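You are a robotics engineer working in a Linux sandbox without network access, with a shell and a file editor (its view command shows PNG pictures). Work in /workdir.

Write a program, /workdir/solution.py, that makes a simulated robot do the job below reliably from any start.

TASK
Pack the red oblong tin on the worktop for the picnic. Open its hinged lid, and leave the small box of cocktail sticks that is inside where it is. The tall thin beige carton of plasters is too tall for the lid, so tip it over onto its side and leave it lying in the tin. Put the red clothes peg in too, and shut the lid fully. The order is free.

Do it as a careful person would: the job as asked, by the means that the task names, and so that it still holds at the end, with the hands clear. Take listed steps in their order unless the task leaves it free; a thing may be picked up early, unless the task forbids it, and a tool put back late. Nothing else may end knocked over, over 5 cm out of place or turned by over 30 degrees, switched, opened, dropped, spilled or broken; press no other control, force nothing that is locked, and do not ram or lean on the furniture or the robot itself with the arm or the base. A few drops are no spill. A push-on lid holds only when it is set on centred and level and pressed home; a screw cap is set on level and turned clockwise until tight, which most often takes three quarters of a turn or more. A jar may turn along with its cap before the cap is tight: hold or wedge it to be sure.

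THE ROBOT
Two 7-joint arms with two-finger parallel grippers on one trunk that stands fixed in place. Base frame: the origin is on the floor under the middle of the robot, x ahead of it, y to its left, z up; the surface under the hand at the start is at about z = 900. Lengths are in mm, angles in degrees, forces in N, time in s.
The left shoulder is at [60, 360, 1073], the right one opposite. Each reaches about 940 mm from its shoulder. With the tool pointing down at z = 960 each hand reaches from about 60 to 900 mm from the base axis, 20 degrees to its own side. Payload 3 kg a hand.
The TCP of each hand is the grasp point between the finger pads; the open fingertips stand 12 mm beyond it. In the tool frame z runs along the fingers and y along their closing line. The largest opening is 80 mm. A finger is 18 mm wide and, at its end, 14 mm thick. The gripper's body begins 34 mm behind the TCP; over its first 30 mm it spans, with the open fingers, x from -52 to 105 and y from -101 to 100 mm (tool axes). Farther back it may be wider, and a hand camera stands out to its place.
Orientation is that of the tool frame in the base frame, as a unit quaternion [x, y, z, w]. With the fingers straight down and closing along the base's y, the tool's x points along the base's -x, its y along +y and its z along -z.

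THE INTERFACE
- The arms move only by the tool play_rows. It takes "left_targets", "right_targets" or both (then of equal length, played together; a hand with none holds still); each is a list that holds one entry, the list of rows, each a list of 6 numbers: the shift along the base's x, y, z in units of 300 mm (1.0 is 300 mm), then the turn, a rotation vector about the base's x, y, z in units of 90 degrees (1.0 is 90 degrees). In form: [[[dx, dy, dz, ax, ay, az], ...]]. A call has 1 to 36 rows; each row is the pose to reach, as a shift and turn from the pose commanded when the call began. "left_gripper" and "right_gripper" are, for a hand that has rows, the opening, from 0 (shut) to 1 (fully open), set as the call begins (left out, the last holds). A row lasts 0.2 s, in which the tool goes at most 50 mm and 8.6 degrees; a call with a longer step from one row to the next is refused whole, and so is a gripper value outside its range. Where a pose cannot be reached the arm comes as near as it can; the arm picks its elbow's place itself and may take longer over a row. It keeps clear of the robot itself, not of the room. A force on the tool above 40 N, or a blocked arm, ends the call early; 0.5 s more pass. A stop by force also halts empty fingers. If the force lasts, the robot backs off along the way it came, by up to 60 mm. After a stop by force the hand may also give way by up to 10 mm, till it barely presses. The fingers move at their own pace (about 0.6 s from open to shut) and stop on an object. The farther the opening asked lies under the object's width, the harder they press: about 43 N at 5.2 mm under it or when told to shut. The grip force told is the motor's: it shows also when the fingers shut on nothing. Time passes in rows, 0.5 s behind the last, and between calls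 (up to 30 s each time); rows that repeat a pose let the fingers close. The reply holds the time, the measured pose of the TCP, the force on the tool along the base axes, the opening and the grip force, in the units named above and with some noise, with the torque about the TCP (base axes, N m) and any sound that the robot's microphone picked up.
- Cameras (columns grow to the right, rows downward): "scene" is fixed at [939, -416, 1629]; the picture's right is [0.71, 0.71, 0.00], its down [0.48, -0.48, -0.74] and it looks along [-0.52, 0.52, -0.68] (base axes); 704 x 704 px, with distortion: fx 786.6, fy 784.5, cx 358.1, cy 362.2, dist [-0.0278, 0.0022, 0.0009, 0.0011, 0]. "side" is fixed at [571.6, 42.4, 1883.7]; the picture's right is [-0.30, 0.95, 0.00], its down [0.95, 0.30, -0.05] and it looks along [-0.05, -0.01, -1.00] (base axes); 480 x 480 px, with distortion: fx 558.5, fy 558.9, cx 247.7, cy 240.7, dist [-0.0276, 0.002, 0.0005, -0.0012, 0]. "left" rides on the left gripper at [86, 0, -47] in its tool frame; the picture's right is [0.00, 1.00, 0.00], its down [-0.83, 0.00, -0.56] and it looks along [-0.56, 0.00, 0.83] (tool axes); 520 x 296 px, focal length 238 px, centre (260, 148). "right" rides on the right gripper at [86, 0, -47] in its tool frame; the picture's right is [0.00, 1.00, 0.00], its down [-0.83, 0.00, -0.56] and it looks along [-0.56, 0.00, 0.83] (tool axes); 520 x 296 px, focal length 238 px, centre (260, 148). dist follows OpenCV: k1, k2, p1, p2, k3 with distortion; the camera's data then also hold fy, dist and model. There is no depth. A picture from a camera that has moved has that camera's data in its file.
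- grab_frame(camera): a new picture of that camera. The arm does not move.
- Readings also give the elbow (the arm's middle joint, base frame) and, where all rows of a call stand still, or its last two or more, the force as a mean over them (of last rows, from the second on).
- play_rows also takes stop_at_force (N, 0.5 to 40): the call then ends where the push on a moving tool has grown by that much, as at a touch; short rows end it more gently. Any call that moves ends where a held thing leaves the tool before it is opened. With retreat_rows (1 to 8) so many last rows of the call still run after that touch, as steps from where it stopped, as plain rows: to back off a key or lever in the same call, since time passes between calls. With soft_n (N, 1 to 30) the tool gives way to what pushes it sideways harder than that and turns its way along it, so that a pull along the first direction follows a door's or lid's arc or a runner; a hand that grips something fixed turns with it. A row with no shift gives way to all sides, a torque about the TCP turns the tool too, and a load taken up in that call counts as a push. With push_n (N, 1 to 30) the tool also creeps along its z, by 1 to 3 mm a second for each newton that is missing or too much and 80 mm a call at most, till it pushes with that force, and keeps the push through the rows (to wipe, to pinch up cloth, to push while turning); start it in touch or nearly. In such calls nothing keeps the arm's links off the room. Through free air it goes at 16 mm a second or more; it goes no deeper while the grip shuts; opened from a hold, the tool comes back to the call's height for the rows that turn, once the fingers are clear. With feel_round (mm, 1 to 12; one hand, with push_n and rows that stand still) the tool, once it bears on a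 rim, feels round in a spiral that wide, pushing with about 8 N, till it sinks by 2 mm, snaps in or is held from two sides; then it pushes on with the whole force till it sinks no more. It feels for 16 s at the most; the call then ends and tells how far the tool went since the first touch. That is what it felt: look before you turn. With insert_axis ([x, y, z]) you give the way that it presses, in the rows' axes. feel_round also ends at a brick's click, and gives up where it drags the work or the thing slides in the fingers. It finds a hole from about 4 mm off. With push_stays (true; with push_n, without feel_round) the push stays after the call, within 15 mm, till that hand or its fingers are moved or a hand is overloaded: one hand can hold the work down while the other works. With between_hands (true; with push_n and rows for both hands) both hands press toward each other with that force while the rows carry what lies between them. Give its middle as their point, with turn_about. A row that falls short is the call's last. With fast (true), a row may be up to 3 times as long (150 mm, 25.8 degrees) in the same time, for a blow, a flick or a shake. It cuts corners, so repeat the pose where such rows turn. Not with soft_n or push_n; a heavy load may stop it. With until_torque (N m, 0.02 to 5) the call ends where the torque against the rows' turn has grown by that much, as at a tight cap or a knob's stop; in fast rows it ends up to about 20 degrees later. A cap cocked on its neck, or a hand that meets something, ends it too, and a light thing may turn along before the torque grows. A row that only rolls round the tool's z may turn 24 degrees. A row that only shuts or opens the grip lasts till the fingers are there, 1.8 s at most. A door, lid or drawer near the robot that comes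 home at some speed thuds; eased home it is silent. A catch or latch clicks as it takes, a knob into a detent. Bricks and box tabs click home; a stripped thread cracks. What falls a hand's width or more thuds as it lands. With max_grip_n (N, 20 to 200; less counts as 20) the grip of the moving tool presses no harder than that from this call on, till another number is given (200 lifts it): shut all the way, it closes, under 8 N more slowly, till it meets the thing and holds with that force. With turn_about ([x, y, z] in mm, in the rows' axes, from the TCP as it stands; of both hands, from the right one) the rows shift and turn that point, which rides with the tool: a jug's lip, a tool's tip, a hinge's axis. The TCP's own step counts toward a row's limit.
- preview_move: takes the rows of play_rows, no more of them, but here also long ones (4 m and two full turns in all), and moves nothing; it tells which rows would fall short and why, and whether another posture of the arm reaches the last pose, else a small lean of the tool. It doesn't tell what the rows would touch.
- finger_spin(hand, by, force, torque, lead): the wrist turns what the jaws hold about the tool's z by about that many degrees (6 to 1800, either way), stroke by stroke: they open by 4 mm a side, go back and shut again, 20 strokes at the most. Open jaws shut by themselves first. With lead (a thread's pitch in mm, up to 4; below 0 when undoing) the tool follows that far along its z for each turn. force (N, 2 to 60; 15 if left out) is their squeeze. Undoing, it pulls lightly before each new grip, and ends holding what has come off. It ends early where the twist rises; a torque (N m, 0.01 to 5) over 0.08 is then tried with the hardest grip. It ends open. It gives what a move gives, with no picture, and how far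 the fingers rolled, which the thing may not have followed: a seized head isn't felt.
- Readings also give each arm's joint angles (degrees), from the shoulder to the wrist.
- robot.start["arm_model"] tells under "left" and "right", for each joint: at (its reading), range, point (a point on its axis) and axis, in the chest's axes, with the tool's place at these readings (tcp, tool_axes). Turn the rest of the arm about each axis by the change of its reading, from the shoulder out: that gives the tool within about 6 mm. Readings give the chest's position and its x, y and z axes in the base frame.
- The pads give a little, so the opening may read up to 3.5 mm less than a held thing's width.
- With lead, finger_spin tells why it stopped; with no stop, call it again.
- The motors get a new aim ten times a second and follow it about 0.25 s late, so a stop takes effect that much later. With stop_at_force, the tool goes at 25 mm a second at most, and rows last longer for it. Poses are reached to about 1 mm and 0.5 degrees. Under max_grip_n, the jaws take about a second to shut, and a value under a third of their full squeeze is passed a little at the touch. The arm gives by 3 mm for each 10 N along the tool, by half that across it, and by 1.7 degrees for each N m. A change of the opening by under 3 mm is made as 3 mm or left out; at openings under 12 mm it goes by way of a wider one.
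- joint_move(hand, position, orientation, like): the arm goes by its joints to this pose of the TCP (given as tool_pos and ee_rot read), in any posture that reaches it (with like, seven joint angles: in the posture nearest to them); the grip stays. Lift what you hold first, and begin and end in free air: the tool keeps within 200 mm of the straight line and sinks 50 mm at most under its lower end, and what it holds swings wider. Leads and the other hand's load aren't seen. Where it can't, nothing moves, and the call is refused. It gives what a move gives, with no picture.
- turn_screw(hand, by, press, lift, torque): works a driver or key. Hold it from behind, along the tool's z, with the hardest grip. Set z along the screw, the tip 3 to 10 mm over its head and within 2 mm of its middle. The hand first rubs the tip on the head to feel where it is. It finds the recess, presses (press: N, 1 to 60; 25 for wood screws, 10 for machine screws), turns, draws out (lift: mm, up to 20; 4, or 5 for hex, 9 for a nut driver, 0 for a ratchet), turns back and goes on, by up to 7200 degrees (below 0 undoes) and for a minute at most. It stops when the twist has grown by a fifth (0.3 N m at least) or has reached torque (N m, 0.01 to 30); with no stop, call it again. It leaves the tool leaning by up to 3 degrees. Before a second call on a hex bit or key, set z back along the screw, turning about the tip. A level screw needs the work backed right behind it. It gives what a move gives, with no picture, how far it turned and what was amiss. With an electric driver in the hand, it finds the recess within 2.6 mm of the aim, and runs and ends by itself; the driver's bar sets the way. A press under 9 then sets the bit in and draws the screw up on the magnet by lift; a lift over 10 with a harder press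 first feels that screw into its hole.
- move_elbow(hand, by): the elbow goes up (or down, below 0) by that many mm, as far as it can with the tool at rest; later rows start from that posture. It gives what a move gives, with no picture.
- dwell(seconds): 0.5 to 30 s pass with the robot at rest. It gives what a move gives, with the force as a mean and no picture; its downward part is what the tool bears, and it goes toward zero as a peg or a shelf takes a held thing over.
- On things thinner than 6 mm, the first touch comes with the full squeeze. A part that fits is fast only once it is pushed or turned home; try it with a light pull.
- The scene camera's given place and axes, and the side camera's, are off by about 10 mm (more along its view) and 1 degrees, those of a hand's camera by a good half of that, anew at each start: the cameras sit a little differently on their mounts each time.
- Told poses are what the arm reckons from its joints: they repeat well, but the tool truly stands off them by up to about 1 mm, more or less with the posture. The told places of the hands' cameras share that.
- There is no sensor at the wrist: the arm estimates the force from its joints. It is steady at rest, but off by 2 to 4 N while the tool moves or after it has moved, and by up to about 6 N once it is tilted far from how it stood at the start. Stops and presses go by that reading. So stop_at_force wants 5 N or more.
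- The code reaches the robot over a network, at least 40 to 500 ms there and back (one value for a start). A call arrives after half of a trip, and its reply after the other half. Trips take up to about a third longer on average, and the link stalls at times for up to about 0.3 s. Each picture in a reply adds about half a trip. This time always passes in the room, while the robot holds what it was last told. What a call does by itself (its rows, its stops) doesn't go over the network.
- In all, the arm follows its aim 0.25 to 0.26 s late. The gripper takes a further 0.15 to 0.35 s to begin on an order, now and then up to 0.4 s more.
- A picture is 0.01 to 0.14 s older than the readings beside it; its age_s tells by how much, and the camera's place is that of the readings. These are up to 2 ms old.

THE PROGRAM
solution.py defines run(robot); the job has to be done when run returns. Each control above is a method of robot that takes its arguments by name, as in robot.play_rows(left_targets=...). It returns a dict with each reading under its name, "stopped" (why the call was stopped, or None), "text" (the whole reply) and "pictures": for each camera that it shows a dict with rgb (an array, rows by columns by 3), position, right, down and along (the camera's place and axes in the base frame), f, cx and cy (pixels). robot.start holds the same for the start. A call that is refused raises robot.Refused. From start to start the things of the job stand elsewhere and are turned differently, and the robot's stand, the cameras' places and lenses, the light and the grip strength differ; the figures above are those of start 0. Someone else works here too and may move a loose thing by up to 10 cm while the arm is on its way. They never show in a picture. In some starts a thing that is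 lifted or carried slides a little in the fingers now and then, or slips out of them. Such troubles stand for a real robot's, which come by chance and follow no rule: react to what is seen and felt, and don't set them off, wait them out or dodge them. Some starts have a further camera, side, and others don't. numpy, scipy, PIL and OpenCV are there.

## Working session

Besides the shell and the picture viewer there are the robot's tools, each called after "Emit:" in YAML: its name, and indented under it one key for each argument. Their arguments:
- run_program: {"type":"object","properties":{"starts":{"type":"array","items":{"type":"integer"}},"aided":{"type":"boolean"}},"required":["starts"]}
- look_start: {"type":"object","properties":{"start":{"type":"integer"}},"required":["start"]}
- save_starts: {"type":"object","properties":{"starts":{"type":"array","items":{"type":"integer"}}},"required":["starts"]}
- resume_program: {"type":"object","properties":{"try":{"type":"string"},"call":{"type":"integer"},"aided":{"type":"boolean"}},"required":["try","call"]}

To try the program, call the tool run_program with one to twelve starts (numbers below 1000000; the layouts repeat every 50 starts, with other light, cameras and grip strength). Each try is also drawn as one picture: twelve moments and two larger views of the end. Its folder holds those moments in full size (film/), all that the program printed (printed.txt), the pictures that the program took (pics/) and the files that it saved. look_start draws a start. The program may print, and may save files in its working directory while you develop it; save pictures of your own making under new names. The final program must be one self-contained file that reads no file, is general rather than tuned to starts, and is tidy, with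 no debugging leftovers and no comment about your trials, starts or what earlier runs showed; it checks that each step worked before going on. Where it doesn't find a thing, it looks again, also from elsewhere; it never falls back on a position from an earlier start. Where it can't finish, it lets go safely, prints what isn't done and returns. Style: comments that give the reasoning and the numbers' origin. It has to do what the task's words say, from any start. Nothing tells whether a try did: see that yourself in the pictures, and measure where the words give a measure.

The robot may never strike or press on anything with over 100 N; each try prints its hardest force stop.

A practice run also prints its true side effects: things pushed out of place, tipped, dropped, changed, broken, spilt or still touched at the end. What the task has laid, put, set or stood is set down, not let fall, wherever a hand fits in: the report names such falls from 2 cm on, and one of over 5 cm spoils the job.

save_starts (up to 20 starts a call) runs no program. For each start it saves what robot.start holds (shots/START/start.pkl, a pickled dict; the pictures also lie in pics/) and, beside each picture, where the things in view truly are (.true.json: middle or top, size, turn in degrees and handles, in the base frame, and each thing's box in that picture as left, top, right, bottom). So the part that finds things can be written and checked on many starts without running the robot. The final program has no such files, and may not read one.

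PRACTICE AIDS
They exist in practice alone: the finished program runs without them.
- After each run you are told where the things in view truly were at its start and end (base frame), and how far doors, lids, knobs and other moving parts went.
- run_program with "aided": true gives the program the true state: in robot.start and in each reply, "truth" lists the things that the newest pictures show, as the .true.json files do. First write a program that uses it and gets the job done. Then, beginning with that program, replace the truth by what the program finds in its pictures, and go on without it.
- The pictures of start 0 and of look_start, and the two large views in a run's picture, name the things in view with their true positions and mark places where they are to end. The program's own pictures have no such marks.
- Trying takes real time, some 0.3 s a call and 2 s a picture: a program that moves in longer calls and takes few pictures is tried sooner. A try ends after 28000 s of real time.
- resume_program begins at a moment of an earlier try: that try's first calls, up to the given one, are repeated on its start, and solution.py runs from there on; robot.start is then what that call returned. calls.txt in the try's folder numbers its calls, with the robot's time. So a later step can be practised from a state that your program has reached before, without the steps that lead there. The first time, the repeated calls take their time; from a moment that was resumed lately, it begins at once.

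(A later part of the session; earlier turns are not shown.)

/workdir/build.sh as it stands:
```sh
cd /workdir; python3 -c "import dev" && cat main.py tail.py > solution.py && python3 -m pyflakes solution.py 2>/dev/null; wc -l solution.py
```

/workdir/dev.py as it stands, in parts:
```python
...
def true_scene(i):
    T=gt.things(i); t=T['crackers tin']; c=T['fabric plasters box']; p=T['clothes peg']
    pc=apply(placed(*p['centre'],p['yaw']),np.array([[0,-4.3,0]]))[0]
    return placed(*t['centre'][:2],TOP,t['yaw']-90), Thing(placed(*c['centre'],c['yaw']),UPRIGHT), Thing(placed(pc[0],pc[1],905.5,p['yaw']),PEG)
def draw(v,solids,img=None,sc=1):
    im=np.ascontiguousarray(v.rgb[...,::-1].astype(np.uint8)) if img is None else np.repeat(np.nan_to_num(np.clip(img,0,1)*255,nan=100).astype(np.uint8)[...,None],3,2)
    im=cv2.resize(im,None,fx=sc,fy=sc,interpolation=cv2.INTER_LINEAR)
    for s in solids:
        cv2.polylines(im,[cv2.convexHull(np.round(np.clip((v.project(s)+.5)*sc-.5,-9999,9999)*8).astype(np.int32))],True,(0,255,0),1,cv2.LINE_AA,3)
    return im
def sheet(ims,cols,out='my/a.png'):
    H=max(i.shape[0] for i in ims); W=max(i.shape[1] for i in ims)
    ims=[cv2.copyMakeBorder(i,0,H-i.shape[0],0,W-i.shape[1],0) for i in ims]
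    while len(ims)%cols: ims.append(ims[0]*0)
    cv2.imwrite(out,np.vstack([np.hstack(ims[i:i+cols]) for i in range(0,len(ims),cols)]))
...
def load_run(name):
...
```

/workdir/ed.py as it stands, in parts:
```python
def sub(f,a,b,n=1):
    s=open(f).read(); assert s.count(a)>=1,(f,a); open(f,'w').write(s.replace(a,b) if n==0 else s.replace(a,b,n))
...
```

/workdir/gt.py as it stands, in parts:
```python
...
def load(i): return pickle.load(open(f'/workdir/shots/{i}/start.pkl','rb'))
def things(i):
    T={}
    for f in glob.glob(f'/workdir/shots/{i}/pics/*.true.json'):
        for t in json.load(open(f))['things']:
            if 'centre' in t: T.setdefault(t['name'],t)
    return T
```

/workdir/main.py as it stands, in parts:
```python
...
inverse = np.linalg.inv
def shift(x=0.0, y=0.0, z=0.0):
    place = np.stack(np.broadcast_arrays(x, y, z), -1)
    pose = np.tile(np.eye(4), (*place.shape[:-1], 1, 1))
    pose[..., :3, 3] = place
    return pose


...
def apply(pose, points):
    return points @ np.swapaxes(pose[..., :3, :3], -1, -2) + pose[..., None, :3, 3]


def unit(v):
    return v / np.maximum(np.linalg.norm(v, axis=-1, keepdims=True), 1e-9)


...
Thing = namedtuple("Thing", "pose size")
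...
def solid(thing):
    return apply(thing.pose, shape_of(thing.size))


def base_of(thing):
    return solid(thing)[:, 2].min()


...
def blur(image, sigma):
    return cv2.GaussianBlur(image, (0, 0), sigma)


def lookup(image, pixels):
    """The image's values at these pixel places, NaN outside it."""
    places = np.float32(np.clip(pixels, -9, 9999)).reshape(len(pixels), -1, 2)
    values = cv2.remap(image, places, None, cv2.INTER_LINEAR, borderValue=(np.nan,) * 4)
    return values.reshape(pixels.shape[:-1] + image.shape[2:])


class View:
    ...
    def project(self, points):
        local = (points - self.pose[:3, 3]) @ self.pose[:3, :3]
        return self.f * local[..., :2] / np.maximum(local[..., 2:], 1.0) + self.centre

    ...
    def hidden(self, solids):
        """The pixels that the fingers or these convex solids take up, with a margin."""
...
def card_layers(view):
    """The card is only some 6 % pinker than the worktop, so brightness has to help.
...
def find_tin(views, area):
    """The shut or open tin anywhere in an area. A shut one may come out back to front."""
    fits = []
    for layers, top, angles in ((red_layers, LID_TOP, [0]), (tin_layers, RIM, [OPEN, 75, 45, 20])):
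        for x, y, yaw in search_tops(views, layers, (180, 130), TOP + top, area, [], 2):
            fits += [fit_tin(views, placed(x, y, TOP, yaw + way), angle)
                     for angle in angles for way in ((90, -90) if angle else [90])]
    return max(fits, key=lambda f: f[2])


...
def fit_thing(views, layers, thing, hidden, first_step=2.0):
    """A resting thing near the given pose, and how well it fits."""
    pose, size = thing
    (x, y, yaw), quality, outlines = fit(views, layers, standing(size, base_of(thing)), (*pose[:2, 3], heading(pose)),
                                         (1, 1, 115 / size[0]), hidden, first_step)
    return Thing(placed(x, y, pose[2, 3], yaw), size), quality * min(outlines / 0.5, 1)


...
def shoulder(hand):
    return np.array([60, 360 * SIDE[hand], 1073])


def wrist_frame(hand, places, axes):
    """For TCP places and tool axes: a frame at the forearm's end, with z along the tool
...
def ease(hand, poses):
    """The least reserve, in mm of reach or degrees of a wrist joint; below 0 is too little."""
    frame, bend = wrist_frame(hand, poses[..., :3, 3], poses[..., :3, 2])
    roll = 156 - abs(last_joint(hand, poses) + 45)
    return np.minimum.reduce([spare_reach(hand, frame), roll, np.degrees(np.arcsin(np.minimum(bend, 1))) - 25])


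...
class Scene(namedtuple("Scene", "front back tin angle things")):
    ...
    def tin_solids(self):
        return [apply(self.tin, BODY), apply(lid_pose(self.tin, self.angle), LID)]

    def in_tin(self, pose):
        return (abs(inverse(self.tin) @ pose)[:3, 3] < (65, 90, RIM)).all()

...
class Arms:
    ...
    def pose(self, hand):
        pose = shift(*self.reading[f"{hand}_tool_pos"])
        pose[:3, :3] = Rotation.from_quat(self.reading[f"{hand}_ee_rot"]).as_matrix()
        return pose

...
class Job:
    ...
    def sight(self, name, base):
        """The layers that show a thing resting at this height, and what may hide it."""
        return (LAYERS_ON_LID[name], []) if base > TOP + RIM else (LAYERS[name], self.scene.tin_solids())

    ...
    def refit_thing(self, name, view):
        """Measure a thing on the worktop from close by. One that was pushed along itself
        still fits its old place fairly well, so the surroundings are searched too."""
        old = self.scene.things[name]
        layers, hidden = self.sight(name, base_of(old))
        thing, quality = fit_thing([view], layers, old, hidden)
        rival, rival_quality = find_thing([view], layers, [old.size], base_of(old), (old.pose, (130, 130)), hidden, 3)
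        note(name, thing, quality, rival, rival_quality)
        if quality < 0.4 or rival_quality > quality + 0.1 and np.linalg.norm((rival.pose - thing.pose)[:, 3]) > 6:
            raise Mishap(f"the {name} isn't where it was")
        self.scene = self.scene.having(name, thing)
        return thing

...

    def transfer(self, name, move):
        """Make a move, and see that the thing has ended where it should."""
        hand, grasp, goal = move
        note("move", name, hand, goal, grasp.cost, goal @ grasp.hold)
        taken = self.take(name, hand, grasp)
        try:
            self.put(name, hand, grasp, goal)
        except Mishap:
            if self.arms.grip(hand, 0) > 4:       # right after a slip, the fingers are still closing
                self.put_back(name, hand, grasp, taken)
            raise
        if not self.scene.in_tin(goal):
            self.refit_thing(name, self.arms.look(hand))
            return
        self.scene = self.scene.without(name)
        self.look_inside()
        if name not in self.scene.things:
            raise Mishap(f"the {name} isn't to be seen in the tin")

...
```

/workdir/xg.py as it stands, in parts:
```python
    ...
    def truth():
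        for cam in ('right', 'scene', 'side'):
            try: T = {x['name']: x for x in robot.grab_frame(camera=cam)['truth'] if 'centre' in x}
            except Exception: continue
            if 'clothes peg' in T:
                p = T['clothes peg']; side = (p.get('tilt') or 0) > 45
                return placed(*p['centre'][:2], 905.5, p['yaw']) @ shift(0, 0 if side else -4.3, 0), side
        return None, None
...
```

```bash
cd /workdir; cat > t21.py <<'E'
from dev import *
import sys
def edges_of(view,image,mask,points,reach=1.3):
    along = np.linspace(0.06, 0.94, 16)[:, None]
    hull = cv2.convexHull(np.float32(view.project(points)), returnPoints=False)[:, 0]
    ends = view.project(points[hull])[:, None]
    edges = np.roll(ends, 1, 0) - ends
    places = ends + along * edges
    visible = lookup(mask, places) < 0.5
    across = reach * unit(edges[..., ::-1] * (1, -1))
    steps = np.nan_to_num(lookup(image, places + across) - lookup(image, places - across))*visible[...,None]
    mean = steps.sum(1)/np.maximum(visible.sum(1),1)[:,None]
    return mean, np.linalg.norm(edges[:,0],axis=1), visible.mean(1)
out=[]
for r in sorted(glob.glob('runs/01[789]_start*')+glob.glob('runs/021_start*')):
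    r=r.split('/')[1]
    try: V,C=load_run(r)
    except Exception as e: continue
    for i,v in enumerate(V):
        if v.scene is None or v.where[-2] not in ('take','transfer') or v.opening<30: continue
        names=[n for n in ('carton','peg') if n in v.scene.things and not v.scene.in_tin(v.scene.things[n].pose)]
        if not names: continue
        name=min(names,key=lambda n:np.linalg.norm(v.scene.things[n].pose[:3,3]-(v.tool@shift(z=70))[:3,3]))
        if name!='carton': continue
        old=v.scene.things[name]
        t=v.truth.get('fabric plasters box')
        if not t or base_of(old)>950: continue
        c=np.array(t['centre'])
        if np.linalg.norm((c-old.pose[:3,3]))>40 or abs(c[2]-old.pose[2,3])>3: continue
        p=old.pose.copy(); p[:2,3]=c[:2]
        hid=v.scene.tin_solids()
        th,q=fit_thing([v],card_layers,Thing(p,old.size),hid)
        if q<0.45: continue
        out.append((r,i,v,old,th,hid,c))
pickle.dump(out,open('my/close.pkl','wb')); print(len(out))
E
python3 t21.py; ls -la my/close.pkl
```

```text
150
-rw-r--r-- 1 agent agent 277893752 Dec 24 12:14 my/close.pkl
```

```bash
cd /workdir; cat > t22.py <<'E'
from dev import *
src=open('t21.py').read().split('out=[]')[0]; exec(src)
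D=pickle.load(open('my/close.pkl','rb')); out=[]
for r,i,v,old,th,hid,c in D:
    im=blur(card_layers(v),0.65); mask=np.float32(v.hidden(hid))
    # true lengthwise place
    x0=apply(inverse(th.pose),c[None])[0][0]
    xs=np.arange(-34,34.1,0.5)
    out.append((r,i,th.size,x0,xs,[edges_of(v,im,mask,solid(Thing(th.pose@shift(x),th.size))) for x in xs]))
pickle.dump(out,open('my/prof.pkl','wb'))
E
python3 t22.py; cat > t23.py <<'E'
import pickle, numpy as np
D=pickle.load(open('my/prof.pkl','rb'))
def norm(m): return np.tanh(np.linalg.norm(m,axis=1))
def signed(k): return lambda m: np.tanh(np.hypot(m[:,0],np.maximum(m[:,1],0))-k*np.maximum(-m[:,1],0))
def pinkonly(m): return np.tanh(m[:,1])
def half(a): return lambda m: np.tanh(a*abs(m[:,0])+m[:,1])
rules={}
for n,f in dict(norm=norm,s0=signed(0),s1=signed(1),s2=signed(2),pink=pinkonly,h03=half(.3),h05=half(.5),h1=half(1)).items():
    rules[n+' len']=lambda m,l,v,f=f:(f(m)*l*v).sum()/max((l*v).sum(),1e-6)
    rules[n+' eq']=lambda m,l,v,f=f:(f(m)*v*(l>8)).sum()/max((v*(l>8)).sum(),1e-6)
    rules[n+' sqrt']=lambda m,l,v,f=f:(np.sqrt(np.maximum(f(m),0))*l*v).sum()/max((l*v).sum(),1e-6)
for n,f in rules.items():
    mg=[];er=[]
    for r,i,size,x0,xs,E in D:
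        s=np.array([f(*e) for e in E]); near=abs(xs-x0)<=4
        mg.append(s[near].max()-s[abs(xs-x0)>6].max()); er.append(abs(xs[np.argmax(s)]-x0))
    mg=np.array(mg); er=np.array(er)
    print('%-12s wrong %d  margins'%(n,(er>5).sum()),np.round(np.percentile(mg,[0,2,5,10,50]),3),'err',np.round(np.median(er),2),[(D[k][0],D[k][1]) for k in np.where(er>5)[0]][:4])
E
python3 t23.py
```

```text
norm len     wrong 4  margins [-0.058 -0.014  0.02   0.031  0.11 ] err 0.64 [('017_start30', 37), ('019_start52', 64), ('021_start153', 33), ('021_start156', 31)]
norm eq      wrong 19  margins [-0.195 -0.057 -0.033 -0.018  0.138] err 0.69 [('017_start30', 37), ('018_start62', 21), ('018_start64', 8), ('018_start67', 91)]
norm sqrt    wrong 5  margins [-0.031 -0.009  0.01   0.024  0.078] err 0.64 [('017_start30', 37), ('019_start52', 64), ('019_start67', 20), ('021_start153', 33)]
s0 len       wrong 4  margins [-0.058 -0.014  0.02   0.036  0.116] err 0.64 [('017_start30', 37), ('019_start52', 64), ('021_start153', 33), ('021_start156', 31)]
s0 eq        wrong 15  margins [-0.195 -0.057 -0.026  0.008  0.152] err 0.67 [('017_start30', 37), ('018_start62', 21), ('018_start64', 8), ('018_start67', 91)]
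s0 sqrt      wrong 4  margins [-0.031 -0.009  0.011  0.029  0.084] err 0.64 [('017_start30', 37), ('019_start52', 64), ('021_start153', 33), ('021_start156', 31)]
s1 len       wrong 6  margins [-0.058 -0.016  0.014  0.034  0.128] err 0.68 [('017_start22', 44), ('017_start30', 37), ('019_start52', 64), ('019_start67', 20)]
s1 eq        wrong 16  margins [-0.195 -0.049 -0.03  -0.009  0.162] err 0.66 [('017_start30', 37), ('018_start62', 21), ('018_start64', 8), ('018_start67', 91)]
s1 sqrt      wrong 5  margins [-0.031 -0.012  0.01   0.026  0.097] err 0.67 [('017_start22', 44), ('017_start30', 37), ('019_start52', 64), ('021_start153', 33)]
s2 len       wrong 8  margins [-0.062 -0.025 -0.003  0.029  0.13 ] err 0.69 [('017_start22', 44), ('017_start30', 37), ('019_start52', 54), ('019_start52', 55)]
s2 eq        wrong 18  margins [-0.195 -0.062 -0.037 -0.018  0.186] err 0.69 [('017_start22', 44), ('017_start30', 37), ('018_start62', 21), ('018_start64', 8)]
s2 sqrt      wrong 8  margins [-0.043 -0.014  0.002  0.024  0.101] err 0.71 [('017_start22', 44), ('017_start30', 37), ('019_start52', 54), ('019_start52', 55)]
pink len     wrong 5  margins [-0.265 -0.072  0.025  0.046  0.113] err 0.75 [('017_start22', 43), ('017_start22', 44), ('019_start52', 54), ('019_start52', 55)]
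pink eq      wrong 7  margins [-0.333 -0.173  0.012  0.058  0.154] err 0.71 [('017_start22', 44), ('018_start62', 8), ('018_start67', 12), ('018_start78', 8)]
pink sqrt    wrong 5  margins [-0.279 -0.053  0.036  0.053  0.106] err 0.75 [('017_start22', 43), ('017_start22', 44), ('019_start52', 54), ('019_start52', 55)]
h03 len      wrong 5  margins [-0.204 -0.029  0.02   0.066  0.141] err 0.71 [('017_start22', 44), ('019_start52', 54), ('019_start52', 55), ('019_start67', 19)]
h03 eq       wrong 6  margins [-0.273 -0.123  0.045  0.072  0.197] err 0.62 [('017_start22', 44), ('018_start68', 27), ('018_start78', 8), ('019_start127', 26)]
h03 sqrt     wrong 6  margins [-0.234 -0.05   0.027  0.052  0.116] err 0.71 [('017_start22', 43), ('017_start22', 44), ('019_start52', 54), ('019_start52', 55)]
h05 len      wrong 7  margins [-0.148 -0.03   0.01   0.061  0.143] err 0.65 [('017_start22', 44), ('019_start52', 54), ('019_start52', 55), ('019_start67', 19)]
h05 eq       wrong 6  margins [-0.225 -0.081  0.026  0.068  0.208] err 0.56 [('017_start22', 44), ('018_start68', 27), ('018_start78', 8), ('019_start127', 26)]
h05 sqrt     wrong 5  margins [-0.12  -0.022  0.019  0.041  0.113] err 0.68 [('017_start22', 44), ('019_start52', 54), ('019_start52', 55), ('019_start67', 19)]
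h1 len       wrong 8  margins [-0.057 -0.022  0.001  0.036  0.134] err 0.63 [('017_start22', 44), ('017_start30', 37), ('019_start127', 26), ('019_start52', 55)]
h1 eq        wrong 11  margins [-0.165 -0.041 -0.014  0.006  0.19 ] err 0.66 [('017_start22', 44), ('017_start37', 36), ('018_start67', 91), ('018_start68', 27)]
h1 sqrt      wrong 8  margins [-0.044 -0.008  0.002  0.021  0.094] err 0.64 [('017_start22', 44), ('017_start30', 37), ('019_start127', 26), ('019_start52', 55)]
```

```bash
cd /workdir; python3 - <<'E'
from dev import *
D=pickle.load(open('my/close.pkl','rb'))
want=[('017_start30', 37), ('019_start52', 64), ('021_start153', 33), ('021_start156', 31),('017_start22', 44),('019_start52', 54),('021_start154',9),('021_start150',8),('018_start68',27)]
ims=[draw(v,[solid(th)]) for r,i,v,old,th,hid,c in D if (r,i) in want]
print([(r,i) for r,i,*_ in D if (r,i) in want])
sheet(ims,3)
E
```

```text
[('017_start22', 44), ('017_start30', 37), ('018_start68', 27), ('019_start52', 54), ('019_start52', 64), ('021_start150', 8), ('021_start153', 33), ('021_start154', 9), ('021_start156', 31)]
```

View /workdir/my/a.png

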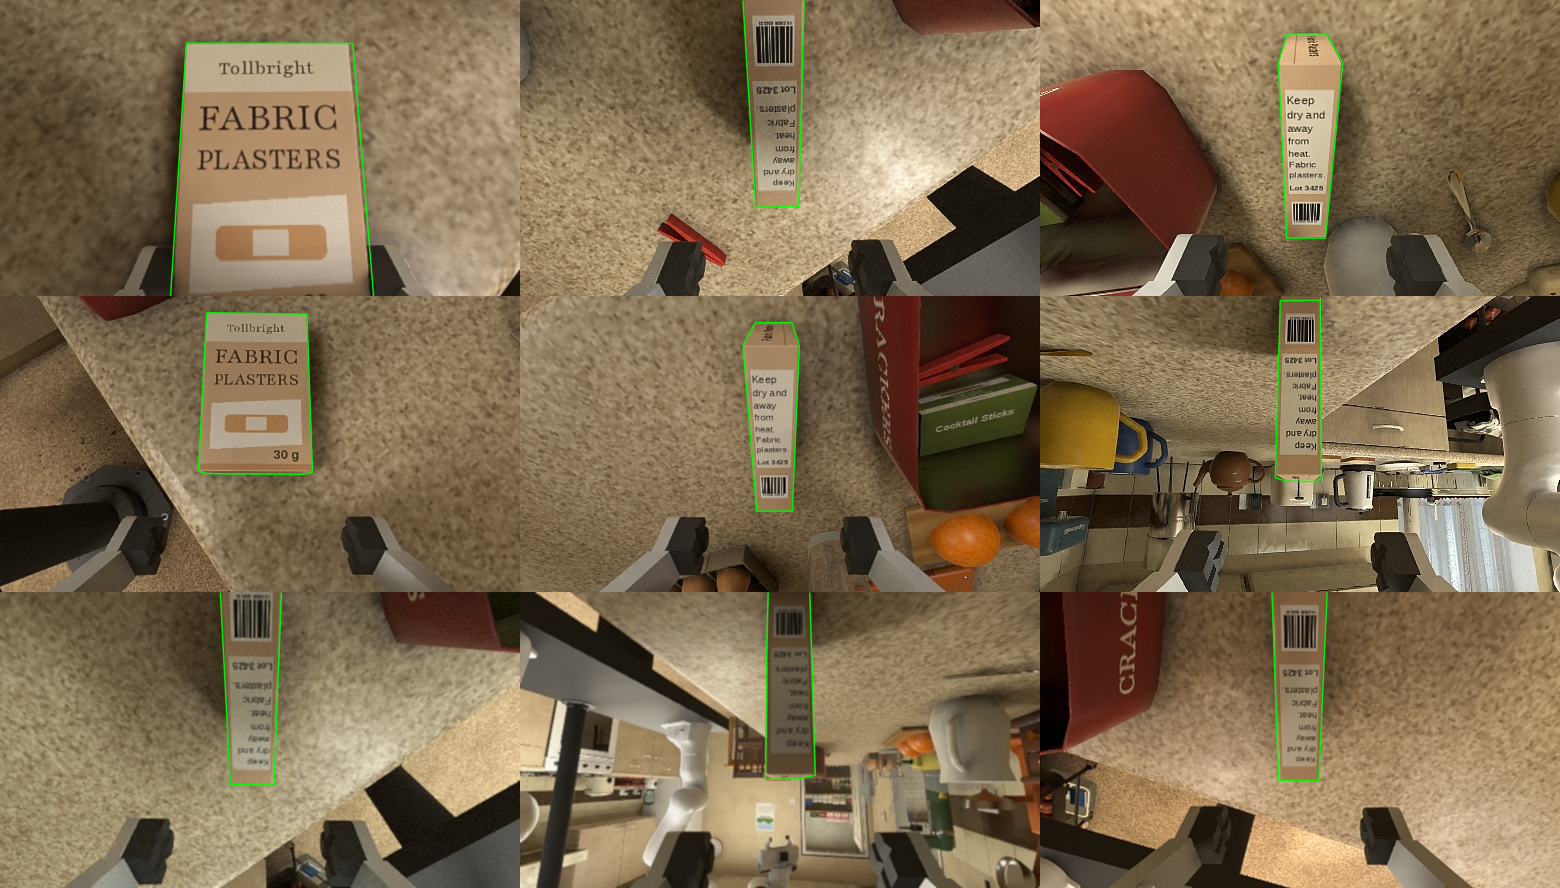

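```bash
cd /workdir; cat ed.py; python3 - <<'E'
from ed import *
sub(J,'''        """Measure a thing on the worktop from close by. One that was pushed along itself
        still fits its old place fairly well, so the surroundings are searched too."""
        old = self.scene.things[name]
        layers, hidden = self.sight(name, base_of(old))
        thing, quality = fit_thing([view], layers, old, hidden)
''','''        """Measure a thing on the worktop from close by. One that has slid or was pushed along itself
        still fits its old place fairly well, so the surroundings are searched too. With an end out
        of view, a label's edge can outdo the true end by 0.08, so the old place gets that much ahead."""
        old = self.scene.things[name]
        layers, hidden = self.sight(name, base_of(old))
        fits = [fit_thing([view], layers, Thing(old.pose @ shift(x), old.size), hidden) for x in (0, -12, 12, -24, 24)]
        thing, quality = max(fits, key=lambda f: f[1] + 0.08 * (f is fits[0]))
''')
E
grep -n -B4 -A2 "isn't in the fingers" runs/021_start159/log.txt runs/021_start161/log.txt | cut -c1-200; python3 - <<'E'
from dev import *
for r in ('021_start159','021_start161'):
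    V,C=load_run(r)
    for i,v in enumerate(V):
        t=v.truth.get('clothes peg')
        if t and v.where[-2] in('take','put','transfer'): print(r,i,v.call,v.where[-2],v.opening,t['centre'],t['yaw'])
E
```

```text
def sub(f,a,b,n=1):
    s=open(f).read(); assert s.count(a)>=1,(f,a); open(f,'w').write(s.replace(a,b) if n==0 else s.replace(a,b,n))
def between(f,a,b,new):
    s=open(f).read(); i=s.index(a); j=s.index(b,i) if b else len(s); open(f,'w').write(s[:i]+new+s[j:])
B,T,V,F,A,P,R,J=['/workdir/parts/%s.py'%n for n in '10_base 20_things 30_view 40_find 50_arm 60_plan 70_robot 80_job'.split()]
runs/021_start159/log.txt-26-  195 v20 inside sticks (575.5 -135.6 916.5|172.9 p-0.0)h25 0.85 (0.7 63.4 16.5|-179.9 p-0.0)
runs/021_start159/log.txt-27-  195 v20 move peg right (577.1 -181.5 928.2|-7.2 p33.0) 0 (558.2 -179.1 952.1|-7.2 p7.0)
runs/021_start159/log.txt-28-  201 v21 peg (622.0 -361.0 905.5|135.4 p-0.0)h11 0.74 (621.9 -360.9 905.5|135.4 p-0.0)h11 0.74
runs/021_start159/log.txt-29-  210 v22 width 0.00 10
runs/021_start159/log.txt:30:  217 v22 MISHAP the peg isn't in the fingers as it should be
runs/021_start159/log.txt-31-  251 v30 tin (566.4 -198.9 900.0|-7.3 p-0.0) 103.10 0.49
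runs/021_start159/log.txt-32-  277 v31 tin (566.4 -198.4 900.0|-7.1 p-0.0) 102.80 0.60
--
runs/021_start161/log.txt-27-  210 v20 inside sticks (591.6 130.6 916.5|9.0 p-0.0)h25 0.68 (0.2 63.6 16.5|2.3 p-0.0)
runs/021_start161/log.txt-28-  217 v20 move peg right (616.6 87.6 928.2|6.7 p33.0) 0 (597.6 85.4 952.1|6.7 p7.0)
runs/021_start161/log.txt-29-  222 v21 peg (622.0 -120.8 905.5|136.2 p-0.0)h11 0.75 (622.1 -121.0 905.5|136.2 p-0.0)h11 0.74
runs/021_start161/log.txt-30-  231 v22 width 0.00 10
runs/021_start161/log.txt:31:  238 v22 MISHAP the peg isn't in the fingers as it should be
runs/021_start161/log.txt-32-  272 v30 tin (598.1 67.7 900.0|6.6 p-0.0) 103.10 0.61
runs/021_start161/log.txt-33-  298 v31 tin (598.6 68.2 900.0|6.9 p-0.0) 103.40 0.63
021_start159 8 27 take 60.0 [575.0, -425.0, 905.0] 75.0
021_start159 9 31 take 24.3 [575.0, -425.0, 905.0] 75.0
021_start159 10 33 put 24.3 [575.0, -425.0, 905.0] 75.0
021_start159 11 40 put 24.3 [575.0, -425.0, 905.0] 75.0
021_start159 12 44 transfer 34.2 [575.0, -425.0, 905.0] 75.0
021_start159 13 50 take 40.0 [575.0, -425.0, 905.0] 75.0
021_start159 14 54 take 12.6 [574.0, -425.0, 906.0] 75.0
021_start159 15 56 put 12.6 [574.0, -424.0, 925.0] 75.0
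021_start159 16 60 put 12.6 [618.0, -364.0, 930.0] 135.0
021_start159 17 64 transfer 22.7 [618.0, -364.0, 905.0] 135.0
021_start159 21 90 take 35.8 [618.0, -364.0, 905.0] 135.0
021_start159 22 94 take 0.0 [557.0, -331.0, 905.0] 117.0
021_start159 32 124 take 40.0 [557.0, -331.0, 905.0] 117.0
021_start159 33 128 take 11.2 [557.0, -331.0, 906.0] 117.0
021_start159 34 130 put 11.2 [557.0, -331.0, 925.0] 117.0
021_start159 35 134 put 11.2 [661.0, -362.0, 930.0] 92.0
021_start159 36 138 transfer 21.1 [661.0, -362.0, 905.0] 91.0
021_start159 37 144 take 36.2 [661.0, -362.0, 905.0] 91.0
021_start159 38 148 take 10.2 [662.0, -362.0, 906.0] 92.0
021_start159 39 150 put 10.2 [660.0, -362.0, 925.0] 92.0
021_start159 40 157 put 10.2 [589.0, -178.0, 1029.0] -6.0
021_start159 42 169 take 60.5 [585.0, -178.0, 909.0] -4.0
021_start159 43 173 take 24.3 [585.0, -178.0, 909.0] -4.0
021_start159 44 175 put 24.3 [585.0, -178.0, 909.0] -4.0
021_start159 45 179 put 24.3 [585.0, -178.0, 909.0] -4.0
021_start161 8 27 take 60.0 [605.0, -121.0, 905.0] -157.0
021_start161 9 31 take 24.4 [605.0, -121.0, 905.0] -157.0
021_start161 10 33 put 24.4 [605.0, -121.0, 905.0] -157.0
021_start161 11 38 put 24.4 [605.0, -121.0, 905.0] -157.0
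021_start161 12 42 transfer 34.5 [605.0, -121.0, 905.0] -157.0
021_start161 13 50 take 62.1 [605.0, -121.0, 905.0] -157.0
021_start161 14 54 take 12.7 [610.0, -122.0, 906.0] -119.0
021_start161 15 56 put 12.7 [610.0, -120.0, 926.0] -119.0
021_start161 16 61 put 12.7 [619.0, -124.0, 930.0] 136.0
021_start161 17 65 transfer 22.5 [619.0, -124.0, 905.0] 136.0
021_start161 21 92 take 35.6 [619.0, -124.0, 905.0] 136.0
021_start161 22 96 take 0.0 [610.0, -220.0, 905.0] 154.0
021_start161 32 124 take 35.6 [610.0, -220.0, 905.0] 154.0
021_start161 33 128 take 10.1 [610.0, -220.0, 906.0] 154.0
021_start161 34 130 put 10.1 [610.0, -220.0, 925.0] 154.0
021_start161 35 136 put 10.1 [617.0, 92.0, 1028.0] 6.0
021_start161 37 148 take 59.8 [612.0, 91.0, 909.0] 12.0
021_start161 38 152 take 24.4 [612.0, 91.0, 909.0] 12.0
021_start161 39 154 put 24.4 [612.0, 91.0, 909.0] 12.0
021_start161 40 159 put 24.4 [612.0, 91.0, 909.0] 12.0
```

```bash
cd /workdir; cat t18.py; for r in 017 018 019 021; do python3 t18.py $r; done 2>&1 | cut -c1-200
```

```text
# slips: where, how high, how far the thing travels; and all carries
from dev import *
tot=0
for r in sorted(glob.glob('runs/0[0-9]*')):
    r=r[5:]
    if not any(r.startswith(a) for a in sys.argv[1:]) or not os.path.exists(f'runs/{r}/log.pkl'): continue
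    V,C=load_run(r); n=0; outs=[]
    for i,v in enumerate(V):
        if 'take' in v.where[-2:] and v.opening<72 and v.opening>5 and i and 'take' in V[i-1].where[-2:]:
            name='clothes peg' if v.opening<14 or v.opening>70.5 else 'fabric plasters box'
            if name not in v.truth: continue
            n+=1; h=v.hand; rel=apply(inverse(v.tool),np.array([v.truth[name]['centre']]))[0]
            t0=C[v.call-2][2]['time_s']; dist=0; last=v.tool[:3,3]
            for c in range(v.call,min(v.call+25,len(C))):
                nm,k,o=C[c]
                if nm!='play_rows' or h+'_targets' not in k: continue
                if k.get(h+'_gripper',0)>0: break
                p=np.array(o[h+'_tool_pos']); dist+=np.linalg.norm(p-last); last=p
                if 'left the tool' in (o['stopped'] or ''):
                    T=shift(*p); T[:3,:3]=Rotation.from_quat(o[h+'_ee_rot']).as_matrix(); at=apply(T,rel[None])[0]
                    nx=[w for w in V[i:] if w.call>c+2 and name in w.truth]
                    end=np.array(nx[0].truth[name]['centre']) if nx else at*np.nan
                    outs.append('   #%d %s t%.1f d%.0f at %s edge %.0f moved %s = %.0f z%.0f'%(n,name[:7],o['time_s']-t0,dist,at.round(),at[0]-v.scene.front,(end-at)[:2].round(),np.hypot(*(end-at)[:2]),end[2])); break
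    tot+=n
    if outs: print(r,n,'carries'); print('\n'.join(outs))
print(tot)
017_start22 9 carries
   #5 fabric  t5.0 d98 at [ 582.  200. 1033.] edge 76 moved [36. 37.] = 52 z912
017_start6 6 carries
   #2 clothes t4.1 d65 at [ 677. -145.  925.] edge 121 moved [ 3. -8.] = 9 z902
   #5 fabric  t5.7 d270 at [ 646. -146. 1029.] edge 90 moved [  5. -59.] = 59 z935
48
018_start64 4 carries
   #2 clothes t1.8 d20 at [ 695. -216.  925.] edge 131 moved [-1. -3.] = 3 z905
018_start67 10 carries
   #4 clothes t3.4 d95 at [ 683. -364. 1001.] edge 119 moved [86. 13.] = 87 z905
   #6 clothes t6.1 d205 at [ 670. -260. 1006.] edge 106 moved [  6. -42.] = 43 z905
018_start78 4 carries
   #2 clothes t8.9 d87 at [ 675. -189.  926.] edge 159 moved [ 5. -9.] = 11 z905
48
019_start52 9 carries
   #1 fabric  t5.2 d98 at [ 653.  371. 1054.] edge 139 moved [-16. -43.] = 46 z955
   #6 fabric  t7.6 d234 at [ 617. -211. 1059.] edge 103 moved [-21.  18.] = 28 z912
019_start56 1 carries
   #1 fabric  t12.4 d862 at [ 634. -320. 1013.] edge 76 moved [-588.  -55.] = 591 z35
019_start67 10 carries
   #1 fabric  t3.7 d100 at [ 640.  270. 1055.] edge 76 moved [-10.  74.] = 75 z912
   #5 clothes t4.1 d149 at [ 681. -366. 1055.] edge 117 moved [37. 71.] = 80 z911
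   #6 clothes t9.5 d111 at [ 727. -347.  963.] edge 163 moved [3. 0.] = 3 z911
   #9 fabric  t4.0 d125 at [ 726. -200. 1060.] edge 162 moved [-7. -4.] = 8 z935
019_start79 9 carries
   #5 clothes t4.3 d124 at [ 583. -120. 1029.] edge 67 moved [-54.  78.] = 95 z905
   #7 clothes t4.4 d125 at [ 600. -115. 1031.] edge 84 moved [-52.   0.] = 52 z905
59
021_start152 5 carries
   #2 clothes t9.7 d289 at [ 573. -397.  956.] edge 57 moved [-16.   6.] = 17 z905
021_start153 4 carries
   #3 clothes t12.8 d379 at [ 680. -264. 1164.] edge 124 moved [39. 99.] = 107 z909
021_start155 4 carries
   #1 fabric  t17.8 d863 at [ 667. -321.  964.] edge 151 moved [-14.   5.] = 15 z935
021_start157 7 carries
   #6 fabric  t3.5 d123 at [ 716.  121. 1058.] edge 148 moved [  6. -13.] = 14 z935
021_start160 6 carries
   #5 clothes t4.6 d116 at [ 585. -206. 1022.] edge 71 moved [ 34. -41.] = 54 z911
55
```

```bash
cd /workdir; grep -n -B3 -A4 "didn't get" runs/021_start155/log.txt | cut -c1-330; python3 - <<'E'
from dev import *
s=pickle.load(open('shots/0/start.pkl','rb'))
for j in s['arm_model']['right']['joints'] if 'joints' in s['arm_model']['right'] else s['arm_model']['right'].items(): print(j)
V,C=load_run('021_start155')
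for n,(name,k,o) in enumerate(C):
    if name=='play_rows' and 'short' in o['text'] and n<40:
        for m in range(n-3,n+1):
            nm,k,o=C[m]
            if nm=='play_rows':
                h='left' if 'left_targets' in k else 'right'
                T=shift(*o[h+'_tool_pos']); T[:3,:3]=Rotation.from_quat(o[h+'_ee_rot']).as_matrix()
                f,b=wrist_frame(h,T[:3,3],T[:3,2])
                print(m,h,o[h+'_tool_pos'],T[:3,2],o[h+'_joint angles'],o[h+'_elbow'],'bend',np.degrees(np.arcsin(b)),ease(h,T))
E
```

```text
4-   35 v7 lettering [None 0.02]
5-   70 v7 move carton left (666.0 280.0 935.0|61.1 p90.0) 10.00 (666.0 320.0 955.0|90.0 p15.0)
6-   75 v7 call 24  {'left hand out of reach, approached as far as the arm can': 'row 2 (row 2: joint 6 at its end (1 is at the shoulder); short by 7.0 mm and 1.0 degrees)'}
7:   76 v7 MISHAP the left hand didn't get where it was sent
8-  121 v15 tin (589.7 23.1 900.0|-171.5 p-0.0) 0.00 0.64
9-  121 v15 carton (711.4 308.6 955.0|15.0 p-0.0)h110 0.59
10-  121 v15 peg (603.2 -164.2 905.5|140.2 p-0.0)h11 0.68
11-  121 v15 lettering [None 0.02]
('at', [5.73, -2.39, 3.81, 94.13, 0.16, 88.27, 9.53])
('range', [[-164.0, 164.0], [-99.0, 99.0], [-164.0, 164.0], [6.0, 174.0], [-164.0, 164.0], [-33.0, 179.0], [-209.0, 119.0]])
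('point', [[60.0, -360.0, 0.0], [60.0, -360.0, 0.0], [46.9, -361.3, 315.7], [128.2, -347.6, 319.2], [509.1, -283.4, 389.9], [509.1, -283.4, 389.9], [595.9, -268.8, 282.9]])
('axis', [[0.0, 0.0, 1.0], [-0.0999, 0.995, 0.0], [-0.0415, -0.0042, 0.9991], [-0.1658, 0.9862, -0.0028], [0.9857, 0.1657, -0.0305], [-0.1657, 0.9862, 0.0001], [-0.0003, 0.0, -1.0]])
('slides', [False, False, False, False, False, False, False])
('tcp', [595.8, -268.8, 182.9])
('tool_axes', [[-1.0, -0.0001, 0.0003], [-0.0001, 1.0, 0.0], [-0.0003, 0.0, -1.0]])
20 right [420.4, -499.8, 1250.1] [ 0.  0. -1.] [-11.7, -30.6, -7.0, 122.2, -3.6, 88.2, -62.6] [-29.9, -351.9, 1387.1] bend 79.41416677118801 54.41416677118801
22 left [566.9, 298.7, 1104.3] [ 0.88  0.22 -0.42] [-66.8, -48.2, 64.4, 156.2, -38.6, -25.2, -86.8] [45.0, 136.1, 1310.0] bend 33.95580917951213 8.95580917951213
23 left [609.5, 289.7, 1083.3] [ 0.92  0.24 -0.31] [-79.4, -47.2, 87.0, 153.0, 0.1, -32.9, -120.8] [98.9, 120.1, 1291.0] bend 44.574946021769506 19.574946021769506
```

```bash
cd /workdir; python3 - <<'E'
from dev import *
rows=[]
for r in sorted(glob.glob('runs/01[789]_start*')+glob.glob('runs/021_start*')):
    C=pickle.load(open(r+'/log.pkl','rb'))['calls']
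    for nm,k,o in C:
        if nm!='play_rows': continue
        h='left' if 'left_targets' in k else 'right'
        T=shift(*o[h+'_tool_pos']); T[:3,:3]=Rotation.from_quat(o[h+'_ee_rot']).as_matrix()
        f,b=wrist_frame(h,T[:3,3],T[:3,2])
        tw=np.degrees(np.arccos(f[:3,1]@unit(np.cross(f[:3,3]-shoulder(h),Z))))
        q=o[h+'_joint angles']; rows.append((tw,np.degrees(np.arcsin(min(b,1))),q[4],q[5]))
        if tw>100 or q[5]<5: print(r[5:],h,round(tw),round(rows[-1][1]),q[4],q[5],o[h+'_tool_pos'])
a=np.array(rows); print(np.percentile(a[:,0],[50,90,99,100]))
E
```

```text
017_start1 left 102 45 92.8 38.7 [665.4, 277.4, 1004.8]
017_start1 left 129 59 122.8 47.4 [650.4, 228.9, 1000.3]
017_start1 left 131 61 125.5 49.3 [650.6, 228.7, 974.8]
017_start1 left 131 62 125.7 50.1 [650.9, 228.0, 955.1]
017_start1 left 131 62 125.7 50.1 [650.9, 228.0, 955.1]
017_start1 left 125 64 119.8 54.5 [603.6, 276.5, 973.8]
017_start1 left 119 57 112.2 48.4 [603.5, 275.8, 1075.0]
017_start16 right 135 47 -127.1 35.1 [640.5, -344.0, 1100.1]
017_start16 right 144 60 -138.8 45.7 [641.0, -344.8, 975.5]
017_start16 right 144 62 -139.9 47.6 [641.5, -344.9, 955.1]
017_start16 right 144 62 -139.9 47.6 [641.5, -344.9, 955.0]
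017_start16 right 139 64 -134.3 50.9 [579.1, -318.9, 972.8]
017_start16 right 132 53 -125.4 42.0 [578.6, -319.1, 1075.5]
017_start22 left 102 33 88.0 24.5 [553.6, 299.6, 968.6]
017_start22 left 114 32 101.4 26.7 [588.6, 264.0, 919.4]
017_start22 left 114 32 101.4 26.6 [588.6, 264.2, 919.5]
017_start22 left 113 31 99.1 25.0 [588.5, 264.5, 938.8]
017_start22 left 139 48 131.7 38.3 [667.3, 124.7, 1038.7]
017_start22 left 139 50 132.9 39.9 [665.9, 125.1, 1038.9]
017_start22 left 142 52 136.1 42.2 [666.7, 124.4, 1014.3]
017_start22 left 142 54 136.4 43.9 [666.2, 124.7, 995.5]
017_start22 left 142 54 136.4 43.9 [666.2, 124.7, 995.4]
017_start22 left 137 56 131.6 44.5 [618.8, 172.4, 1014.1]
017_start22 left 134 51 126.3 37.1 [618.6, 172.4, 1074.7]
017_start30 left 101 36 89.9 29.5 [646.8, 197.9, 1003.2]
017_start30 left 129 36 117.1 24.7 [648.9, 147.9, 1000.4]
017_start30 left 133 38 121.8 25.7 [648.4, 148.5, 975.1]
017_start30 left 135 40 124.1 27.2 [648.9, 148.4, 955.3]
017_start30 left 135 40 124.1 27.2 [648.9, 148.4, 955.1]
017_start30 left 129 40 118.1 29.4 [605.9, 191.7, 990.1]
017_start5 left 128 57 120.3 41.8 [654.6, 228.3, 1025.2]
017_start5 left 131 60 122.7 39.9 [654.6, 228.1, 974.6]
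017_start5 left 132 62 123.5 40.8 [654.7, 228.4, 955.4]
017_start5 left 132 62 123.5 40.7 [654.7, 228.5, 955.4]
017_start5 left 126 65 119.2 50.6 [606.0, 276.2, 973.4]
017_start5 left 119 58 114.8 55.8 [606.1, 276.1, 1075.2]
017_start6 left 105 48 -99.7 48.3 [655.4, 367.5, 994.8]
017_start6 left 105 48 -99.7 48.3 [655.3, 367.4, 994.9]
017_start6 left 103 48 -96.5 46.3 [655.3, 366.9, 1014.9]
018_start68 left 146 38 137.1 22.7 [654.0, 276.8, 1002.6]
018_start68 left 160 54 156.4 37.2 [644.0, 254.7, 1000.5]
018_start68 left 161 57 157.8 40.1 [644.5, 255.6, 974.9]
018_start68 left 161 60 158.7 43.2 [643.8, 254.6, 955.1]
018_start68 left 162 60 159.4 43.2 [643.9, 254.8, 955.2]
018_start68 left 159 62 156.4 45.3 [581.2, 280.5, 972.3]
018_start68 left 155 46 149.2 30.8 [580.9, 280.6, 1075.2]
018_start75 left 121 57 113.9 45.4 [644.4, 268.8, 1050.7]
018_start75 left 125 62 114.8 36.4 [645.0, 268.1, 974.7]
018_start75 left 127 64 116.4 36.5 [644.4, 268.3, 955.4]
018_start75 left 127 64 116.4 36.5 [644.4, 268.3, 955.5]
018_start75 left 120 66 111.9 48.7 [596.2, 315.7, 973.1]
018_start75 left 114 61 114.3 68.1 [596.2, 316.0, 1074.7]
018_start76 left 126 56 115.2 25.6 [652.8, 227.7, 1049.9]
018_start76 left 131 60 121.1 27.3 [652.5, 228.8, 974.9]
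018_start76 left 132 62 121.8 28.0 [652.7, 227.8, 954.7]
018_start76 left 132 62 121.7 28.0 [652.7, 227.9, 954.8]
018_start76 left 126 64 115.2 32.7 [605.1, 275.8, 973.7]
018_start76 left 119 58 106.4 25.2 [604.4, 275.6, 1075.0]
018_start78 left 117 36 104.3 16.8 [552.4, 345.5, 1075.2]
018_start78 left 126 39 116.5 22.4 [552.6, 345.5, 1029.7]
018_start78 left 133 39 122.8 26.6 [604.8, 317.1, 996.7]
018_start78 left 134 39 124.0 26.4 [606.9, 316.2, 995.2]
018_start78 left 135 39 125.0 26.0 [606.9, 316.0, 995.3]
018_start78 left 132 37 121.1 24.1 [606.8, 315.0, 1014.1]
018_start78 left 130 36 118.6 23.2 [606.8, 315.5, 1025.3]
019_start52 right 108 34 88.2 14.8 [571.2, -226.4, 921.1]
019_start52 right 108 34 88.6 14.2 [571.6, -225.1, 919.2]
019_start52 right 109 34 89.4 14.2 [571.3, -225.4, 919.2]
019_start52 right 105 33 87.2 17.7 [572.7, -224.7, 938.1]
019_start52 right 114 38 30.7 -12.1 [574.5, -216.0, 1074.2]
019_start52 right 122 39 31.7 -18.9 [573.8, -214.8, 1029.9]
019_start52 right 129 38 33.0 -24.3 [618.6, -175.3, 997.2]
019_start52 right 131 38 32.7 -25.3 [620.4, -173.3, 994.4]
019_start52 right 131 39 32.1 -25.7 [620.5, -173.5, 994.4]
019_start52 right 128 37 34.1 -23.4 [619.7, -173.3, 1014.8]
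019_start52 right 123 36 34.1 -19.0 [619.5, -173.0, 1040.5]
019_start56 left 105 48 -100.1 50.1 [652.6, 366.2, 996.5]
019_start56 left 105 48 -100.6 50.3 [655.1, 368.3, 995.3]
019_start56 left 105 48 -100.7 50.3 [655.1, 368.3, 995.2]
019_start56 left 103 48 -98.0 47.8 [654.5, 367.6, 1014.5]
019_start67 right 119 50 96.7 7.4 [702.0, -227.6, 1115.1]
019_start67 right 129 58 115.3 14.6 [699.7, -229.3, 980.7]
019_start67 right 130 60 115.8 15.8 [701.1, -228.5, 955.0]
019_start67 right 130 60 115.8 15.8 [701.2, -228.6, 954.9]
019_start67 right 125 62 109.8 16.8 [653.5, -276.5, 972.6]
019_start67 right 119 56 100.6 11.9 [653.3, -276.1, 1075.8]
019_start69 left 117 57 110.0 48.7 [649.3, 278.7, 1075.8]
019_start69 left 121 61 115.2 52.4 [650.5, 278.9, 1012.4]
019_start69 left 125 58 118.7 48.0 [695.3, 233.2, 996.1]
019_start69 left 125 58 118.8 48.4 [697.2, 231.3, 994.4]
019_start69 left 125 58 118.7 48.3 [697.3, 231.6, 995.5]
019_start69 left 125 57 118.2 46.9 [697.0, 230.9, 1013.8]
019_start69 left 123 55 116.0 45.2 [697.6, 230.1, 1040.5]
019_start81 left 127 55 120.0 42.0 [570.5, 388.4, 1075.2]
019_start81 left 131 61 125.5 48.6 [570.5, 389.0, 1012.3]
019_start81 left 137 59 132.0 46.5 [628.0, 359.4, 996.1]
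019_start81 left 139 60 133.5 46.9 [631.6, 358.0, 994.9]
019_start81 left 139 60 133.5 47.0 [631.6, 358.0, 995.0]
019_start81 left 137 57 131.0 44.5 [631.2, 358.1, 1015.3]
019_start81 left 135 55 128.8 42.1 [631.7, 358.1, 1039.6]
019_start81 left 103 21 85.7 13.3 [645.6, 234.3, 1040.1]
019_start83 left 142 48 134.1 32.5 [652.8, 108.7, 1055.2]
019_start83 left 146 55 140.0 36.9 [652.9, 108.7, 979.7]
019_start83 left 147 57 141.2 38.6 [652.1, 108.1, 955.2]
019_start83 left 147 57 141.2 38.6 [652.1, 108.1, 955.3]
019_start83 left 143 60 137.6 44.4 [604.4, 155.8, 972.8]
019_start83 left 136 50 129.4 38.5 [604.5, 156.3, 1076.1]
019_start85 left 101 51 92.8 46.0 [619.7, 157.4, 981.0]
019_start85 left 103 51 95.0 45.6 [621.4, 156.3, 956.2]
019_start85 left 103 51 95.1 45.6 [621.3, 156.4, 954.7]
021_start151 left 115 40 103.3 30.6 [637.5, 228.1, 1039.6]
021_start151 left 123 42 112.6 31.9 [637.3, 228.4, 980.2]
021_start151 left 125 44 114.8 33.2 [638.2, 228.4, 955.4]
021_start151 left 125 44 114.9 33.3 [638.2, 228.3, 955.1]
021_start151 left 117 45 107.6 36.7 [595.3, 270.9, 990.5]
021_start151 left 105 42 94.7 35.0 [595.4, 271.2, 1075.1]
021_start153 left 146 39 137.4 21.0 [678.4, 28.3, 1099.9]
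021_start153 left 153 50 147.8 30.4 [676.7, 27.9, 979.9]
021_start153 left 154 52 148.8 33.2 [677.7, 27.7, 955.5]
021_start153 left 154 52 148.8 33.2 [677.8, 27.8, 955.5]
021_start153 left 151 56 146.6 38.3 [630.6, 76.1, 973.3]
021_start153 left 146 45 139.1 29.6 [629.9, 76.3, 1074.7]
021_start155 left 128 34 -38.6 -25.2 [566.9, 298.7, 1104.3]
021_start155 left 138 45 0.1 -32.9 [609.5, 289.7, 1083.3]
021_start155 left 110 35 -101.2 30.5 [628.6, -304.8, 1114.9]
021_start155 left 125 40 -113.8 30.8 [629.2, -305.0, 982.6]
021_start155 left 125 40 -114.1 31.0 [629.6, -304.5, 984.1]
021_start155 left 116 36 -105.3 29.7 [629.4, -304.7, 1072.3]
021_start156 left 104 48 -100.4 51.2 [653.1, 364.7, 996.4]
021_start156 left 105 48 -101.5 51.3 [655.9, 367.7, 995.1]
021_start156 left 105 48 -101.5 51.3 [655.8, 367.7, 995.1]
021_start156 left 103 48 -97.9 48.5 [654.5, 366.6, 1014.6]
021_start157 left 116 39 104.6 28.5 [693.7, 169.8, 1039.7]
021_start157 left 134 50 126.6 36.6 [690.6, 148.5, 1040.7]
021_start157 left 140 55 132.8 40.3 [689.4, 148.1, 979.5]
021_start157 left 139 57 132.9 41.9 [689.7, 148.4, 954.6]
021_start157 left 139 57 132.9 41.8 [689.8, 148.4, 954.7]
021_start157 left 135 60 129.3 46.8 [641.9, 196.8, 973.1]
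021_start157 left 129 51 121.2 40.2 [641.7, 196.6, 1075.0]
021_start159 left 107 65 103.0 60.7 [676.2, 217.0, 995.6]
021_start159 left 107 65 103.0 61.4 [677.4, 214.4, 994.6]
021_start159 left 107 65 103.0 61.4 [677.4, 214.5, 994.6]
021_start159 left 106 64 101.4 60.3 [677.4, 214.6, 1015.3]
021_start159 left 104 64 100.0 59.5 [677.3, 214.8, 1039.8]
021_start161 left 123 58 115.6 46.6 [638.0, 268.8, 1041.1]
021_start161 left 126 63 116.4 40.8 [637.5, 267.9, 979.6]
021_start161 left 127 64 116.9 39.9 [638.0, 268.3, 955.4]
021_start161 left 126 64 116.9 39.9 [638.0, 268.3, 955.4]
021_start161 left 119 67 112.5 52.8 [590.1, 317.0, 972.7]
021_start161 left 114 61 113.2 67.1 [590.3, 317.3, 1075.2]
[nan nan nan nan]<stdin>:10: RuntimeWarning: invalid value encountered in arccos
```

```bash
cd /workdir; python3 - <<'E'
from ed import *
sub(F,'''    return max(fits, key=lambda f: f[2])
''','''    return max(fits, key=lambda f: f[2], default=(None, 0.0, 0.0))
''')
E
sh build.sh
```

```text
1480 solution.py
```

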